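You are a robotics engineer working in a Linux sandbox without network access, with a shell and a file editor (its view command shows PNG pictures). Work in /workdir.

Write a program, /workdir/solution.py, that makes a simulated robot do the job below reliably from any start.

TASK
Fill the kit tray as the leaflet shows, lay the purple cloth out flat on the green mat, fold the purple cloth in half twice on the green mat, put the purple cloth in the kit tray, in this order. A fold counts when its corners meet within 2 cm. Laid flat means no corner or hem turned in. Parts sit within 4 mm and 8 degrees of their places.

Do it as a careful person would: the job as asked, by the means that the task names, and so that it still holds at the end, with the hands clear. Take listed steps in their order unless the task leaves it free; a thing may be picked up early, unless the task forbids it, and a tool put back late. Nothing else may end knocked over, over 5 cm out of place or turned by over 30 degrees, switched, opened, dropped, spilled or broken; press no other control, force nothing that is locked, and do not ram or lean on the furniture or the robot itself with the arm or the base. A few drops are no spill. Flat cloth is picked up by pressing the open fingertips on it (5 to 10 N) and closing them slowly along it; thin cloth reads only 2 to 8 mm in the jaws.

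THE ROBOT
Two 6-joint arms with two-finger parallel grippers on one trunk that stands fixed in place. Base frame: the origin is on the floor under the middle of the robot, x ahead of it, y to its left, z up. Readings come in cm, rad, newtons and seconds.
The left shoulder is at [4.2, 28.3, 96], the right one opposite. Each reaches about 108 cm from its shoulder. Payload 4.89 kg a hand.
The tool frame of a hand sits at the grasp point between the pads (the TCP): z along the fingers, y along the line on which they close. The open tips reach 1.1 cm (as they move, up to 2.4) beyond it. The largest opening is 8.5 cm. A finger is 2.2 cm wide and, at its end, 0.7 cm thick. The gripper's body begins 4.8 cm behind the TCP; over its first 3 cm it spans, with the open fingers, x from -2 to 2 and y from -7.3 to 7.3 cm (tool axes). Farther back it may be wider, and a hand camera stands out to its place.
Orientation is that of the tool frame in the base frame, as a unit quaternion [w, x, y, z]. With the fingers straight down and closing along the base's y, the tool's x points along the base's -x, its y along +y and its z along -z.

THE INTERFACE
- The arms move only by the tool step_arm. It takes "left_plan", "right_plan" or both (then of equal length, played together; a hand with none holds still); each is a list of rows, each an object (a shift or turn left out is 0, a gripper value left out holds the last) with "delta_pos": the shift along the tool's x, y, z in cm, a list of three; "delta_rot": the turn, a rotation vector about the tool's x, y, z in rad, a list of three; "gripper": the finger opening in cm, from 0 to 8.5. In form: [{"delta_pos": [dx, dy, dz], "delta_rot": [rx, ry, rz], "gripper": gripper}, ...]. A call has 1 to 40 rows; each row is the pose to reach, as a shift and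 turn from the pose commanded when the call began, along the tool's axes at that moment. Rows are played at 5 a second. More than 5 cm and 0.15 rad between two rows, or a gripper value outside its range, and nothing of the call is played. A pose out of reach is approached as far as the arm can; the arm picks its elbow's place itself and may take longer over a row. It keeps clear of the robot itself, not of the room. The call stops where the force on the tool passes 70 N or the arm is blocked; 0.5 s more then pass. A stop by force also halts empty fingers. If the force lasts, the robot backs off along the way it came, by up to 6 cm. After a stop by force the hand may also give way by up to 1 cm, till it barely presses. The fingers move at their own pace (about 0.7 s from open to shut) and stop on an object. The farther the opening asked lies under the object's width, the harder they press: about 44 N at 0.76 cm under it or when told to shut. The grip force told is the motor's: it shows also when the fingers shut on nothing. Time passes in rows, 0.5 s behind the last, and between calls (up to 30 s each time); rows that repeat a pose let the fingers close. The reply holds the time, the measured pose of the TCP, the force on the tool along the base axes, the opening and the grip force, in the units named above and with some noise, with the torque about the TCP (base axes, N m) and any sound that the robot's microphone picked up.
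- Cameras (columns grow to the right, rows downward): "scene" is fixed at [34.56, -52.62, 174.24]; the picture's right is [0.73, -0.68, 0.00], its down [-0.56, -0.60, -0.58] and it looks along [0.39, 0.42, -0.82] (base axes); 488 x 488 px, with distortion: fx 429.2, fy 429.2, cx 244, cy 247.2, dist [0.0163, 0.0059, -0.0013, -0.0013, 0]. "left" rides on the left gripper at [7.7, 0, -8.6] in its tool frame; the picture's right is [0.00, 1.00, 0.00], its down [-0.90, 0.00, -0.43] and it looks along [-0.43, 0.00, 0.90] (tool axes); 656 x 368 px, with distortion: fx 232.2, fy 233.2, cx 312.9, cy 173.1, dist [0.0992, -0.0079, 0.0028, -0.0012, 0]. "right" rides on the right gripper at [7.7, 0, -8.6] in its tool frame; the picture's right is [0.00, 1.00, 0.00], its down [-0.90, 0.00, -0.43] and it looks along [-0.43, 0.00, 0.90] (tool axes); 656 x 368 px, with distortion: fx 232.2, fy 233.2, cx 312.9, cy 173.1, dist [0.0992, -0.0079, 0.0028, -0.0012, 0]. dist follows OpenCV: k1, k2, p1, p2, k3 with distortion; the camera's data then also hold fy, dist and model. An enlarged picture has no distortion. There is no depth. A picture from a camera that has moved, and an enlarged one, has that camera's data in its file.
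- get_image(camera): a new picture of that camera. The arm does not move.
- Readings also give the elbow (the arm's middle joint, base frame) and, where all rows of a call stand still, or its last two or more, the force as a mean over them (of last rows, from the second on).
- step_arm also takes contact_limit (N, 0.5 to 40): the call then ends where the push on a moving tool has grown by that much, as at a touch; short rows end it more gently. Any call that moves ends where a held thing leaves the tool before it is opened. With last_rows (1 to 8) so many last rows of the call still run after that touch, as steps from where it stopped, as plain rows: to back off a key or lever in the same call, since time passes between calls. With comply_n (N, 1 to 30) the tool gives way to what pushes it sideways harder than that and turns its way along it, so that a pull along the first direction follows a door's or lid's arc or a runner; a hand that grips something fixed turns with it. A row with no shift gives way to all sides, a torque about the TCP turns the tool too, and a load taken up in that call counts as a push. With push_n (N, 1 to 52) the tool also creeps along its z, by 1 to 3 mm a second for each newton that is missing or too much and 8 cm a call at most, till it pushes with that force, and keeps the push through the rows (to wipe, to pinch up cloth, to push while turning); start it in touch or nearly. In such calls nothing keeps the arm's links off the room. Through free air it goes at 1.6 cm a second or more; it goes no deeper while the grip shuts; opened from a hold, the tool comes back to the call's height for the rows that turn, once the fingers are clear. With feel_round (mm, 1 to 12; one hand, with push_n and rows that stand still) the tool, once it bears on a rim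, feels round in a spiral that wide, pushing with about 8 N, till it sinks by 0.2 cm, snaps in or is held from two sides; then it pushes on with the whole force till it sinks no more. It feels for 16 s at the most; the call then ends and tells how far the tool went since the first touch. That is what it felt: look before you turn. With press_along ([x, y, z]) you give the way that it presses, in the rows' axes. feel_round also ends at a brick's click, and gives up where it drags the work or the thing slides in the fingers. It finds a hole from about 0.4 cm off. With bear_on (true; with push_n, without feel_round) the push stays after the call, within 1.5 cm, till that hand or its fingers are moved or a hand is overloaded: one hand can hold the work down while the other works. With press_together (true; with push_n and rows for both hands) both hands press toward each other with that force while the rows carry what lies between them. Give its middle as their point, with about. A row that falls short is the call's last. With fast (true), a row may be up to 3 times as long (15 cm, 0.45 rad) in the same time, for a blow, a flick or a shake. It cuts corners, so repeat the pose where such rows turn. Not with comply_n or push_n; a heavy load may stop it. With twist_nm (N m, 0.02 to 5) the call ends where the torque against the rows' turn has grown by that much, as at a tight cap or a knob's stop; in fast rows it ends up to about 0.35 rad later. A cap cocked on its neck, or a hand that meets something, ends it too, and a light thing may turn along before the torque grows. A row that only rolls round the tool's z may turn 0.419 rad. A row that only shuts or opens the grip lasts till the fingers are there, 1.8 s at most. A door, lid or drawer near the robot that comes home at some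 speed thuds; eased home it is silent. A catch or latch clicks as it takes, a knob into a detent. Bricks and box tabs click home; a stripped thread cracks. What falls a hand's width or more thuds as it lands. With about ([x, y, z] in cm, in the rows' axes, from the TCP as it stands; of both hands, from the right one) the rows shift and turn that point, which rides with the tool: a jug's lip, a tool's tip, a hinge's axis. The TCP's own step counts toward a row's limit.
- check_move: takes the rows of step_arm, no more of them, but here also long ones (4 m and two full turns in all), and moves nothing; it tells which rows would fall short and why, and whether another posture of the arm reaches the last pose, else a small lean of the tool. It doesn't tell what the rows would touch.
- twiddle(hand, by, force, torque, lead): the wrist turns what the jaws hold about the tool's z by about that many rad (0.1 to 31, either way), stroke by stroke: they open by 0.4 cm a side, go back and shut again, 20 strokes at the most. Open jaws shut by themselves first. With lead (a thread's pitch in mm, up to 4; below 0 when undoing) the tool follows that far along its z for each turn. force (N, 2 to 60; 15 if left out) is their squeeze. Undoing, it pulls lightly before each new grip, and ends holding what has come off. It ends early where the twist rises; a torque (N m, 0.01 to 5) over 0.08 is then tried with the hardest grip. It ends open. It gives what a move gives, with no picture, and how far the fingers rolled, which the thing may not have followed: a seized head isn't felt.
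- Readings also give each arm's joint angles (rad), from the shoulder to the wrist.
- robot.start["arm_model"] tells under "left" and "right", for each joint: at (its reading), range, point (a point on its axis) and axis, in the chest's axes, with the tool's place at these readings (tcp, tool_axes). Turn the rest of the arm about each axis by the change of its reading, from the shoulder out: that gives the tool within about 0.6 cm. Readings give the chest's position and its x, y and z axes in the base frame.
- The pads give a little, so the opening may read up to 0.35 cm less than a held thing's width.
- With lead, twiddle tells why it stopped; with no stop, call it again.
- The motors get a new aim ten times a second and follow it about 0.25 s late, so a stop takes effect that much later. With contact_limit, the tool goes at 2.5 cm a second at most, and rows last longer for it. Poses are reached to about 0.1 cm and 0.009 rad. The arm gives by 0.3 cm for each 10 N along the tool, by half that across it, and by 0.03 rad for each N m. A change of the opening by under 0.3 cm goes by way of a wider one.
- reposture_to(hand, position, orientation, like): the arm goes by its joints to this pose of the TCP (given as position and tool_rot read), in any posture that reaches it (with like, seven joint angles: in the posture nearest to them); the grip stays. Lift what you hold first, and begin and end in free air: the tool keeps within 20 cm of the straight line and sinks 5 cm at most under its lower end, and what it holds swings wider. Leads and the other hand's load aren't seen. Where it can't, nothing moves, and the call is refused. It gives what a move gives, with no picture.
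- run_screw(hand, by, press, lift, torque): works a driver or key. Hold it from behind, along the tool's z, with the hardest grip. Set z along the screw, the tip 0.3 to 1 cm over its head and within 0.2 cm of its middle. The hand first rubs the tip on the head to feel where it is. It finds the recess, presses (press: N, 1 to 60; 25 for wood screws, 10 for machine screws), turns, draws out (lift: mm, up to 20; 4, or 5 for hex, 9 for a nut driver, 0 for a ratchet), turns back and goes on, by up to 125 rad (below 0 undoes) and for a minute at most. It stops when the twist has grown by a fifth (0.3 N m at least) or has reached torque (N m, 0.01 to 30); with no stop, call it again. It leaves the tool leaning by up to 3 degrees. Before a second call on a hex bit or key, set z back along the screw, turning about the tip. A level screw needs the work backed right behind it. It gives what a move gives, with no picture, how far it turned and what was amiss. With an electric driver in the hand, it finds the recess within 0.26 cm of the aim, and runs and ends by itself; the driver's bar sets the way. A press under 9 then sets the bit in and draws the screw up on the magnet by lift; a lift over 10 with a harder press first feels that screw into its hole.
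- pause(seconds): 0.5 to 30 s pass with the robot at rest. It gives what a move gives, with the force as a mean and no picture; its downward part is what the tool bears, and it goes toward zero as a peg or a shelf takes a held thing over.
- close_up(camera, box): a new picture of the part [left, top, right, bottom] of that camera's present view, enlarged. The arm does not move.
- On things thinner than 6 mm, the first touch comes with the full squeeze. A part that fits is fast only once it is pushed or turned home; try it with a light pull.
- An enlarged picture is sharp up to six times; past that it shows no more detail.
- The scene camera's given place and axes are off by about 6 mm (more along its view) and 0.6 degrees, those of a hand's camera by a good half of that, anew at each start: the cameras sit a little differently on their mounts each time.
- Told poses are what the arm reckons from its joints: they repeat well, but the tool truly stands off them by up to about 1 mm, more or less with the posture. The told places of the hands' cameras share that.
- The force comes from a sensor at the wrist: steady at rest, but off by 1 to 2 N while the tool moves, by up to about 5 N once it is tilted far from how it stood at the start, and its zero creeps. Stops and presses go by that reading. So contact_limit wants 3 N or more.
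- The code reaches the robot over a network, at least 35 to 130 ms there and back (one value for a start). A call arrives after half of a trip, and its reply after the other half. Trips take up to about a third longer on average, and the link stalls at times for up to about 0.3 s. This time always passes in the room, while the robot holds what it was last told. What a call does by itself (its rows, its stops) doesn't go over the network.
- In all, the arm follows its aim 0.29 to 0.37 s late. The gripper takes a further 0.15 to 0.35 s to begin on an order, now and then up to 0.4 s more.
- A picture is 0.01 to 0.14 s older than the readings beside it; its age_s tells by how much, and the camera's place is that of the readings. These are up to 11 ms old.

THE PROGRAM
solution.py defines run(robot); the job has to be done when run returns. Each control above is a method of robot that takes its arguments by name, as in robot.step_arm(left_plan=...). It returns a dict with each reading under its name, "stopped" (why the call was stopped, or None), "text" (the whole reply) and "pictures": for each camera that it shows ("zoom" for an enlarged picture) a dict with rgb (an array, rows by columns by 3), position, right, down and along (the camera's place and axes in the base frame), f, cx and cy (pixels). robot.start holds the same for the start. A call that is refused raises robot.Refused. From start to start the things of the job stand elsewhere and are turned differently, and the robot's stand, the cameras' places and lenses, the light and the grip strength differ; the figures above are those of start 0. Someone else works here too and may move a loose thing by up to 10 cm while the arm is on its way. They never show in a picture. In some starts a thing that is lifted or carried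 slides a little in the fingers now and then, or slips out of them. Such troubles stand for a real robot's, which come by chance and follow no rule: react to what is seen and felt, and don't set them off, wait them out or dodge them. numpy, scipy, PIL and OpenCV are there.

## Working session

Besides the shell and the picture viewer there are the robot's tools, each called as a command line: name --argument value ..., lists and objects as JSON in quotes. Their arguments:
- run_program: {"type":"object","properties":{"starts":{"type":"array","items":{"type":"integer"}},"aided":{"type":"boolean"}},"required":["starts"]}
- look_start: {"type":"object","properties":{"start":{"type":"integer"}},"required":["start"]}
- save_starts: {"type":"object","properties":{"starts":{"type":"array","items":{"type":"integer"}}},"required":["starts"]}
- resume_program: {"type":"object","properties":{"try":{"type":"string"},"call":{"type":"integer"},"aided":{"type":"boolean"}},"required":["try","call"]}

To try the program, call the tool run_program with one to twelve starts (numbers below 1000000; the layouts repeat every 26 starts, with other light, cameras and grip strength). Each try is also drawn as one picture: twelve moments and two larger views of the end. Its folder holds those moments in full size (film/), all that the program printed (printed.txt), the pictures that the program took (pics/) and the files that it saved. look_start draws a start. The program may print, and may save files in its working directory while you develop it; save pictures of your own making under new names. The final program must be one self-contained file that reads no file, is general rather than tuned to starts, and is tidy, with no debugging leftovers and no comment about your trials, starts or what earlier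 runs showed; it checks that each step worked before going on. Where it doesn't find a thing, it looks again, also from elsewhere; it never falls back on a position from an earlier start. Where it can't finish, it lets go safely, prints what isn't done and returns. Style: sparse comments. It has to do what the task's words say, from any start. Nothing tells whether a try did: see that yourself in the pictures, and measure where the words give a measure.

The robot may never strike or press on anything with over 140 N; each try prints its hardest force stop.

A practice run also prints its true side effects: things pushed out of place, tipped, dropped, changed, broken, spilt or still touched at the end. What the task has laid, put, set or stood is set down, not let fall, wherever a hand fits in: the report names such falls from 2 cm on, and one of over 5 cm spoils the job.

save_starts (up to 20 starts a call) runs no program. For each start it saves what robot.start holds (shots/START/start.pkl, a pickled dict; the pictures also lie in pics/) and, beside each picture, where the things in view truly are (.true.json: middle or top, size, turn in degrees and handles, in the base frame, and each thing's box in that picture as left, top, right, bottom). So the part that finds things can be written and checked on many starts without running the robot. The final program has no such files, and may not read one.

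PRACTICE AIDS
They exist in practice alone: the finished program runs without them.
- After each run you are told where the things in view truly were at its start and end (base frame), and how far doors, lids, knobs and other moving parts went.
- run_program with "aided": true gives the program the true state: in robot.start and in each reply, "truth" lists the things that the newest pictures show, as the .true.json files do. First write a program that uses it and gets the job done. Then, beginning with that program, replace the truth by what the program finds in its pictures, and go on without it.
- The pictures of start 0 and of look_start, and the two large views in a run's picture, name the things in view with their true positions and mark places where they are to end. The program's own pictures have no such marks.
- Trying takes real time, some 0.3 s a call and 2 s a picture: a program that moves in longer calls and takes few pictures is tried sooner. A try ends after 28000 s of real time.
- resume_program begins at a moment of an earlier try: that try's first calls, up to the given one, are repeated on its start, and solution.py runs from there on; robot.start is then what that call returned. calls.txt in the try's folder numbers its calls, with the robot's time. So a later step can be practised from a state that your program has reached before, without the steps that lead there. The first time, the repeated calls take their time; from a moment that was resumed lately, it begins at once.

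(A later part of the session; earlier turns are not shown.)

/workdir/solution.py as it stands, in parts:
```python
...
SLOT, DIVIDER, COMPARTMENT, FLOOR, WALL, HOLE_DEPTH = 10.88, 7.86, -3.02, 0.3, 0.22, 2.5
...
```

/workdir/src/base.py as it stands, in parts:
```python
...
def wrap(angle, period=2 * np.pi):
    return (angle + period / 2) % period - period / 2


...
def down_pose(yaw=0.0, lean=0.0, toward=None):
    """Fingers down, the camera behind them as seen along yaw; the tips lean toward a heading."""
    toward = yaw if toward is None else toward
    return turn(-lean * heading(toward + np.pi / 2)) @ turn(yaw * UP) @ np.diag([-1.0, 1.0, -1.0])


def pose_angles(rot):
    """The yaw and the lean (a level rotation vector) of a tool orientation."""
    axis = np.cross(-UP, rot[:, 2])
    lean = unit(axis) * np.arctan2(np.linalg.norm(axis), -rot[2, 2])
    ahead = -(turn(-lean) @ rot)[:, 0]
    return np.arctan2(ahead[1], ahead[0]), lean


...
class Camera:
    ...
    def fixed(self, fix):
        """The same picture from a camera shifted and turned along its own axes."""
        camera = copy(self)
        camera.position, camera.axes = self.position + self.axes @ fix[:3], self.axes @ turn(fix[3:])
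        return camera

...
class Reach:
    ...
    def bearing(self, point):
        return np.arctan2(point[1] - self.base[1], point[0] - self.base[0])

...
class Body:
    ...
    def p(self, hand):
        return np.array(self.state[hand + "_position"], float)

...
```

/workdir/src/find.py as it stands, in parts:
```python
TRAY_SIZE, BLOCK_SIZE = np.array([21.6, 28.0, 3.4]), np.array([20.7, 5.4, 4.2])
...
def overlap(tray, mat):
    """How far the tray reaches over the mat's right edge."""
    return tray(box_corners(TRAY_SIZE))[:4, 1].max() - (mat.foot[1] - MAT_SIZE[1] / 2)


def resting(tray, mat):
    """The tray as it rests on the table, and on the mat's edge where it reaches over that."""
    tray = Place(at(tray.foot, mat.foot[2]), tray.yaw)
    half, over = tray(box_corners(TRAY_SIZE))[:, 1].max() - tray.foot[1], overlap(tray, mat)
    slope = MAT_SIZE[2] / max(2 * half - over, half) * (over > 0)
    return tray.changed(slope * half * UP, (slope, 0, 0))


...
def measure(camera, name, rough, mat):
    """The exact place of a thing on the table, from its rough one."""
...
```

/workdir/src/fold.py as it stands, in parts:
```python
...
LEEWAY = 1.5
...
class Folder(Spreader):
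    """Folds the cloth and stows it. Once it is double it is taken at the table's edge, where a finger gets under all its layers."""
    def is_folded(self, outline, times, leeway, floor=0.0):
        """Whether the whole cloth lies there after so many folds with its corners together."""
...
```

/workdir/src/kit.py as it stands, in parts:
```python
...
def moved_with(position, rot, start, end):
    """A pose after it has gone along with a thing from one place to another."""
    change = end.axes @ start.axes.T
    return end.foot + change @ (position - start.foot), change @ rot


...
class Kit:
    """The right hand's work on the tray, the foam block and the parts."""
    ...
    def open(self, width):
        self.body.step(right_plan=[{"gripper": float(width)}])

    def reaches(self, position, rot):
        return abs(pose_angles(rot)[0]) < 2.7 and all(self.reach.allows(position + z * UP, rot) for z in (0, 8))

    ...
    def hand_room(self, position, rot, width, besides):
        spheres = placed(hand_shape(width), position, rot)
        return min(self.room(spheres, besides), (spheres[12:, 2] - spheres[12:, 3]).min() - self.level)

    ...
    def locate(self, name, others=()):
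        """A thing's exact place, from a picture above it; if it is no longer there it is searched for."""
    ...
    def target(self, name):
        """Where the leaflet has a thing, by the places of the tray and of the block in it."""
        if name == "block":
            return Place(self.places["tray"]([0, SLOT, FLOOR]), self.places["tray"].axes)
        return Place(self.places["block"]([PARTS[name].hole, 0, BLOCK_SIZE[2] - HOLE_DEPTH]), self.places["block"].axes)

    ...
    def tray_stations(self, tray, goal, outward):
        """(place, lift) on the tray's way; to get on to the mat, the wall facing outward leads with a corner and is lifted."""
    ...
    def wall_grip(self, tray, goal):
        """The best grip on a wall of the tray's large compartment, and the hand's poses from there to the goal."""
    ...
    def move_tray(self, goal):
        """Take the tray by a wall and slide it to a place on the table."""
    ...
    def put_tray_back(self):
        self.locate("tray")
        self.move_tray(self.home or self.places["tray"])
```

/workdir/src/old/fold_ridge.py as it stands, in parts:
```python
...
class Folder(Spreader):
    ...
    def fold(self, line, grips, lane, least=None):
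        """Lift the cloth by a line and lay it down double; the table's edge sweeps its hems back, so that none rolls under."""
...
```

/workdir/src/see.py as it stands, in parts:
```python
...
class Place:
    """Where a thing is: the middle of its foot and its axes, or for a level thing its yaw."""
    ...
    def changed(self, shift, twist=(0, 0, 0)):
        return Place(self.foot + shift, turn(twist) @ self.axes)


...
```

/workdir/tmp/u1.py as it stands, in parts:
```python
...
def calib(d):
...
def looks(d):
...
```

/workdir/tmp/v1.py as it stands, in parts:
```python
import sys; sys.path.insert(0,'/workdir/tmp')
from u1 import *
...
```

```bash
cd /workdir && cat > tmp/v2.py <<'E'
import sys; sys.path.insert(0,'/workdir/tmp')
from u1 import *
st=pickle.load(open('shots/116/start.pkl','rb'))
body=S.Body(NS(start=st))
mat=S.Place(np.array([86.5,11.5,74.0]),0.0)
def kit_at(tray):
    kit=S.Kit(body,mat,66.0)
    kit.places['tray']=tray
    for n in ('block',*S.PARTS):
        kit.places[n]=kit.target(n); kit.packed.append(n)
    return kit
for yaw in (78,):
    tray=S.Place([84.8,-35.5,74.0],np.radians(yaw)); home=S.resting(S.Place([91.4,-17.1,74.0],np.radians(76)),mat)
    kit=kit_at(tray)
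    print('block',kit.places['block'].foot)
    if abs(kit.places['block'].foot[0]-74.1)>2:
        tray=S.Place(tray.foot,tray.yaw+np.pi); home=S.resting(S.Place(home.foot,home.yaw+np.pi),mat); kit=kit_at(tray); print('block',kit.places['block'].foot)
    print('overlaps',S.overlap(tray,mat),S.overlap(home,mat))
    for o in (-np.pi/2,0,np.pi): print(o,kit.tray_stations(tray,home,o) is not None)
    for dx,dy in ((0,0),(-1,0),(-2,0),(-3,0),(-2,-2),(0,-3),(-4,0),(-6,0)):
        try: kit.wall_grip(tray,home.changed([dx,dy,0])); print(dx,dy,'ok')
        except S.Stuck as e: print(dx,dy,e)
E
timeout 60 python3 tmp/v2.py; grep -n "put_tray_back" -A4 src/kit.py; grep -n "LEEWAY\|range(120)" src/*.py; cat tmp/release.py
```

```text
block [ 74.1577541 -33.2379208  74.3      ]
overlaps -15.525242240626266 3.265637092726104
-1.5707963267948966 False
0 True
3.141592653589793 False
0 0 ok
-1 0 ok
-2 0 ok
-3 0 ok
-2 -2 ok
0 -3 ok
-4 0 ok
-6 0 ok
546:    def put_tray_back(self):
547-        self.locate("tray")
548-        self.move_tray(self.home or self.places["tray"])
src/fold.py:4:LEEWAY = 1.5
src/fold.py:193:        return self.is_folded(outline, 2, LEEWAY, FLOOR) and np.abs((outline.points - tray([0, COMPARTMENT, 0])[:2]) @ tray.axes[:2, :2]).max() < 10.9
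src/fold.py:224:        for step in range(120):
src/fold.py:225:            self.leeway = np.interp(step, (30, 100), (1.0, LEEWAY))
import re,ast,sys,py_compile
parts=[open(f'/workdir/src/{n}.py').read() for n in ('base','see','find','kit','cloth_see','cloth_act','fold','main')]
s=''.join(parts)
s=''.join(l for l in s.splitlines(True) if '#DBG' not in l)
s=re.sub(r"self\.look\('\w+'\)","self.look()",s)
s=s.replace('def look(self, name="look")','def look(self)').replace('def look_closely(self, hand, outline, name)','def look_closely(self, hand, outline)')
s=s.replace('self.look_closely("left", outline, name)','self.look_closely("left", outline)').replace("""self.look_closely("right", outline, 'in tray')""",'self.look_closely("right", outline)')
s=s.replace('''        outline = cloth_outline(camera, self.level + 0.1) or outline
        return outline
''','''        return cloth_outline(camera, self.level + 0.1) or outline
''')
s=s.replace('        self.last = None\n','').replace('        self.last = reply\n','')
s=s.replace('''        self.last = self.robot.get_image(camera=hand)
        camera = Camera(self.last["pictures"][hand], self.gains[hand])''','''        camera = Camera(self.robot.get_image(camera=hand)["pictures"][hand], self.gains[hand])''')
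s=s.replace('''        self.last = self.robot.close_up(camera=hand, box=[int(v) for v in box])
        return Camera(self.last["pictures"]["zoom"], self.gains[hand])''','''        reply = self.robot.close_up(camera=hand, box=[int(v) for v in box])
        return Camera(reply["pictures"]["zoom"], self.gains[hand])''')
s=s.replace('''        place = fit_block([camera], place, spans=spans) if name == "block" else fit_part(camera, place, name, up_to, spans)
        return place
''','''        return fit_block([camera], place, spans=spans) if name == "block" else fit_part(camera, place, name, up_to, spans)
''')
s=re.sub(r'\n{3,}(    def )',r'\n\n\1',s)
s=re.sub(r'\n{4,}','\n\n\n',s)
s='"""Fills the kit tray, spreads the purple cloth on the green mat, folds it twice and puts it in the tray."""\n'+s
for word in ('truth','self.last','DBG',' log(','say(','open(\'','STOP_ON','LIMIT','time.time'):
    assert word not in s,word
open('/workdir/solution.py','w').write(s); py_compile.compile('/workdir/solution.py',doraise=True)
tree=ast.parse(s)
names=[n.name for n in ast.walk(tree) if isinstance(n,(ast.FunctionDef,ast.ClassDef))]+[t.id for n in tree.body if isinstance(n,ast.Assign) for x in n.targets for t in ast.walk(x) if isinstance(t,ast.Name)]
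print('unused:',[n for n in names if len(re.findall(r'\b'+n+r'\b',s))<2], len(s.splitlines()),'lines')
```

```bash
cd /workdir && cat >> tmp/v2.py <<'E'
print('---')
for dx,dy,dyaw in ((0.3,0,0),(0.6,0,0),(1,0,0),(2,0,0),(0,1,0),(0,2,0),(0,0,0.03),(0,0,-0.03)):
    try: p=kit.wall_grip(tray,S.resting(S.Place(home.foot+[dx,dy,0],home.yaw+dyaw),mat)); print(dx,dy,dyaw,'ok',p[0][0].round(1),p[-1][0].round(1),np.round(S.pose_angles(p[0][1]),2))
    except S.Stuck as e: print(dx,dy,dyaw,e)
d='runs/068_start116'; gains,fixes,foot=calib(d); print('mat',foot)
fs=sorted(glob.glob(d+'/pics/*_right.png'),key=num)
m2=S.Place(foot,0.0)
def see(f,rough):
    cam=S.Camera(pic(f),gains['right']).fixed(fixes['right'])
    return S.resting(S.measure(cam,'tray',rough,m2),m2)
last=see(fs[-1],tray); print('last',last.foot,np.degrees(last.yaw))
for f in fs[7:14]:
    try:
        cam=S.Camera(pic(f),gains['right']).fixed(fixes['right']); p=S.measure(cam,'tray',home,m2)
    except Exception as e: continue
    if p.support>0.55:
        kit=kit_at(last); kit.mat=m2; kit.level=foot[2]; res=[]
        for dx in (0,-1.5,-3):
            try: kit.wall_grip(last,p.changed([dx,0,0])); res.append('ok')
            except S.Stuck: res.append('no')
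        print(num(f),p.foot.round(2),round(np.degrees(p.yaw),1),res)
E
timeout 90 python3 tmp/v2.py | sed -n '/---/,$p'
```

```text
---
Traceback (most recent call last):
  File "/workdir/tmp/v2.py", line 25, in <module>
    try: p=kit.wall_grip(tray,S.resting(S.Place(home.foot+[dx,dy,0],home.yaw+dyaw),mat)); print(dx,dy,dyaw,'ok',p[0][0].round(1),p[-1][0].round(1),np.round(S.pose_angles(p[0][1]),2))
                                                                                                                                                   ~~~~~~~~^^^^^^^^^^^^^^^^^^^^^^^^^^
    return _wrapfunc(a, 'round', decimals=decimals, out=out)
    return _wrapit(obj, method, *args, **kwds)
    conv = _array_converter(obj)
ValueError: setting an array element with a sequence. The requested array has an inhomogeneous shape after 1 dimensions. The detected shape was (2,) + inhomogeneous part.
```

```bash
cd /workdir && sed -i 's/,np.round(S.pose_angles(p\[0\]\[1\]),2))/)/' tmp/v2.py && timeout 90 python3 tmp/v2.py 2>&1 | sed -n '/---/,$p'
```

```text
---
0.3 0 0 ok [ 84.7 -24.6  78. ] [92.  -6.2 78.2]
0.6 0 0 ok [ 84.7 -24.6  78. ] [92.3 -6.2 78.2]
1 0 0 ok [ 84.7 -24.6  78. ] [92.7 -6.2 78.2]
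2 0 0 no wall of the tray can be taken
0 1 0 ok [ 84.7 -24.6  78. ] [91.7 -5.2 78.2]
0 2 0 ok [ 84.7 -24.6  78. ] [91.7 -4.2 78.2]
0 0 0.03 ok [ 84.7 -24.6  78. ] [91.4 -6.2 78.2]
0 0 -0.03 ok [ 84.7 -24.6  78. ] [92.  -6.2 78.2]
mat [86.5866945  11.52563999 73.94029919]
last [ 84.82760634 -35.47997378  73.94029919] 78.20884135398053
40 [ 91.58 -16.92  74.05] 75.8 ['ok', 'ok', 'ok']
42 [ 91.44 -16.96  74.05] 75.8 ['ok', 'ok', 'ok']
45 [ 91.41 -16.91  74.05] 75.9 ['ok', 'ok', 'ok']
99 [ 91.4  -16.98  74.05] 75.7 ['ok', 'ok', 'ok']
```

```bash
cd /workdir && cat >> tmp/v2.py <<'E'
print('+++')
kit=kit_at(last); kit.mat=m2; kit.level=foot[2]
for dx in (0,-1.5,-3):
    goal=S.resting(S.Place([91.5+dx,-16.95,74],np.radians(75.8)),m2); st_=kit.tray_stations(last,goal,0); row=[]
    for y in (2,-2,-6,-10):
        for yaw in S.wrap(last.yaw+np.array([1,-1])*np.pi/2):
            for lean in (0,0.15,0.3):
                rot=S.down_pose(yaw,lean,yaw+np.pi*(np.cos(yaw-kit.reach.bearing(last.foot))<0))
                pos=last([S.TRAY_SIZE[0]/2-0.11,y,S.WALL_GRIP-S.TIP])-S.TIP*rot[:,2]
                poses=[(pos,rot)]+[S.moved_with(pos,rot,last,p.changed(l*S.UP)) for p,l in st_]
                if all(kit.reaches(*q) for q in poses): row.append((y,round(float(yaw),1),lean,round(float(min(kit.hand_room(pos,rot,2.6,['tray']),kit.hand_room(*poses[-1],2.6,['tray',*kit.packed]))),2)))
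    print(dx,row)
E
timeout 90 python3 tmp/v2.py 2>&1 | sed -n '/+++/,$p'; grep -n "def wall_grip" -A52 src/kit.py | tail -36
```

```text
+++
0 [(2, -0.2, 0.15, 0.68), (2, -0.2, 0.3, 0.31), (-2, -0.2, 0.3, 0.12)]
-1.5 [(2, -0.2, 0.15, 0.68), (2, -0.2, 0.3, 0.31), (-2, -0.2, 0.3, 0.12)]
-3 [(2, -0.2, 0, 1.84), (2, -0.2, 0.15, 0.68), (2, -0.2, 0.3, 0.31), (-2, -0.2, 0.15, 1.71), (-2, -0.2, 0.3, 0.12), (-6, -0.2, 0.3, 3.15)]
512-        if not found:
513-            raise Stuck("no wall of the tray can be taken")
514-        return min(found, key=lambda grip: grip[0])[1]
515-
516-    def move_tray(self, goal):
517-        """Take the tray by a wall and slide it to a place on the table."""
518-        for _ in range(5):
519-            tray = self.places["tray"]
520-            if np.linalg.norm(goal.foot - tray.foot) < 1.2 and abs(wrap(goal.yaw - tray.yaw)) < 0.12:
521-                return
522-            (position, rot), *poses = self.wall_grip(tray, goal)
523-            say(self.body, 'wall', np.round(tray.local(position), 1), round(np.degrees(pose_angles(rot)[0])), len(poses), hands=[])  #DBG
524-            self.go(at(position, self.level + 20), rot, 2.6, speed=24)
525-            self.go(position + 11 * UP)
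526-            if not self.go(position, contact_limit=4):
527-                self.open(0)
528-                say(self.body, 'wall gripped', hands=['right'])  #DBG
529-                if self.body.opening("right") > 0.1:
530-                    self.home = self.home or tray
531-                    self.body.move({"right": [(*pose, None) for pose in poses]}, speed=2.5, contact_limit=15)
532-                    say(self.body, 'wall moved', hands=['right'])  #DBG
533-                    self.note("tray", resting(Place(*moved_with(tray.foot, tray.axes, Place(position, rot), Place(*self.pose()))), self.mat))
534-                self.open(2.6)
535-            self.locate("tray")
536-        raise Stuck("the tray could not be moved")
537-
538-    def aside(self, tray):
539-        corners = tray(box_corners(TRAY_SIZE)) - tray.foot
540-        return Place([self.edge + 3 - corners[:, 0].min(), min(self.mat.foot[1] - 32, -22) - corners[:, 1].max(), self.level], tray.yaw)
541-
542-    def clear_mat(self):
543-        """Slide the tray aside so that the cloth has room."""
544-        self.move_tray(self.aside(self.locate("tray")))
545-
546-    def put_tray_back(self):
547-        self.locate("tray")
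```

```bash
cd /workdir && python3 - <<'E'
p='src/kit.py'; s=open(p).read()
old='''        self.locate("tray")
        self.move_tray(self.home or self.places["tray"])
'''
new='''        """Slide the tray back to where it stood, or a little short of that if no grip reaches so far."""
        tray = self.locate("tray")
        home = self.home or tray
        try:
            self.move_tray(home)
        except Stuck:
            self.locate("tray")
            self.move_tray(home.changed([-3.0, 0, 0]))
'''
assert s.count(old)==1; open(p,'w').write(s.replace(old,new))
p='src/fold.py'; s=open(p).read()
assert s.count('LEEWAY = 1.5\n')==1 and s.count('outline, 2, LEEWAY, FLOOR)')==1
open(p,'w').write(s.replace('LEEWAY = 1.5\n','LEEWAY, TRAY_LEEWAY = 1.5, 1.3\n').replace('outline, 2, LEEWAY, FLOOR)','outline, 2, TRAY_LEEWAY, FLOOR)'))
E
python3 tmp/release.py && diff src/old/release_068.py solution.py
cat > tmp/v3.py <<'E'
import sys; sys.path.insert(0,'/workdir/tmp')
from u1 import *
run,s=sys.argv[1:3]
F=S.Folder.__new__(S.Folder); out=[]
for k in looks('runs/%s_start%s'%(run,s)):
    if k.hand=='right':
        F.level=k.level; out.append(bool(F.is_folded(k.o,2,S.TRAY_LEEWAY,S.FLOOR)))
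print(run,s,out)
E
(for s in 103 104 105 106 107 108 109 110 112 113 114; do echo 064 $s; done; for s in 116 117 118 120 121 123 124 125 126; do echo 068 $s; done) | timeout 120 xargs -P 8 -L1 python3 tmp/v3.py | sort | tr '\n' ';'
cat > tmp/v4.py <<'E'
import sys; sys.path.insert(0,'/workdir/tmp')
from u1 import *
body=S.Body(NS(start=pickle.load(open('shots/116/start.pkl','rb')))); mat=S.Place(np.array([86.5,11.5,73.94]),0.0)
for hx in (91.4,93.4):
    kit=S.Kit(body,mat,66.0); kit.places['tray']=S.Place([84.8,-35.5,73.94],np.radians(78))
    for n in ('block',*S.PARTS): kit.places[n]=kit.target(n); kit.packed.append(n)
    kit.home=S.resting(S.Place([hx,-17.1,74.0],np.radians(76)),mat); now={}
    def go(p=None,r=None,g=None,**o): now['p']=p; now['r']=now.get('r') if r is None else r; return False
    def move(plan,**o): now['p'],now['r']=plan['right'][-1][:2]
    kit.go=go; kit.open=lambda w:None; kit.pose=lambda:(now['p'],now['r']); kit.locate=lambda n,o=():kit.places[n]
    kit.body=NS(opening=lambda h:0.2,move=move)
    kit.put_tray_back(); print('\nhome',hx,'ends at',kit.places['tray'].foot.round(1))
E
timeout 60 python3 tmp/v4.py; python3 -c "import solution; print(callable(solution.run))"
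```

```text
unused: ['__call__'] 2052 lines
1198,1199c1198,1205
<         self.locate("tray")
<         self.move_tray(self.home or self.places["tray"])
---
>         """Slide the tray back to where it stood, or a little short of that if no grip reaches so far."""
>         tray = self.locate("tray")
>         home = self.home or tray
>         try:
>             self.move_tray(home)
>         except Stuck:
>             self.locate("tray")
>             self.move_tray(home.changed([-3.0, 0, 0]))
1806c1812
< LEEWAY = 1.5
---
> LEEWAY, TRAY_LEEWAY = 1.5, 1.3
1979c1985
<         return self.is_folded(outline, 2, LEEWAY, FLOOR) and np.abs((outline.points - tray([0, COMPARTMENT, 0])[:2]) @ tray.axes[:2, :2]).max() < 10.9
---
>         return self.is_folded(outline, 2, TRAY_LEEWAY, FLOOR) and np.abs((outline.points - tray([0, COMPARTMENT, 0])[:2]) @ tray.axes[:2, :2]).max() < 10.9
064 103 [True, True];064 104 [True, True];064 105 [True, True];064 106 [True, True];064 107 [True, True];064 108 [True, True];064 109 [True, True];064 110 [True, True];064 112 [True, True];064 113 [True, True];064 114 [True, True];068 116 [True];068 117 [True, True];068 118 [True, True];068 120 [True, True];068 121 [True, True];068 123 [True, True];068 124 [True];068 125 [True, True];068 126 [False, False];
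home 91.4 ends at [ 91.4 -17.1  74.1]

home 93.4 ends at [ 90.4 -17.1  74.1]
True
```

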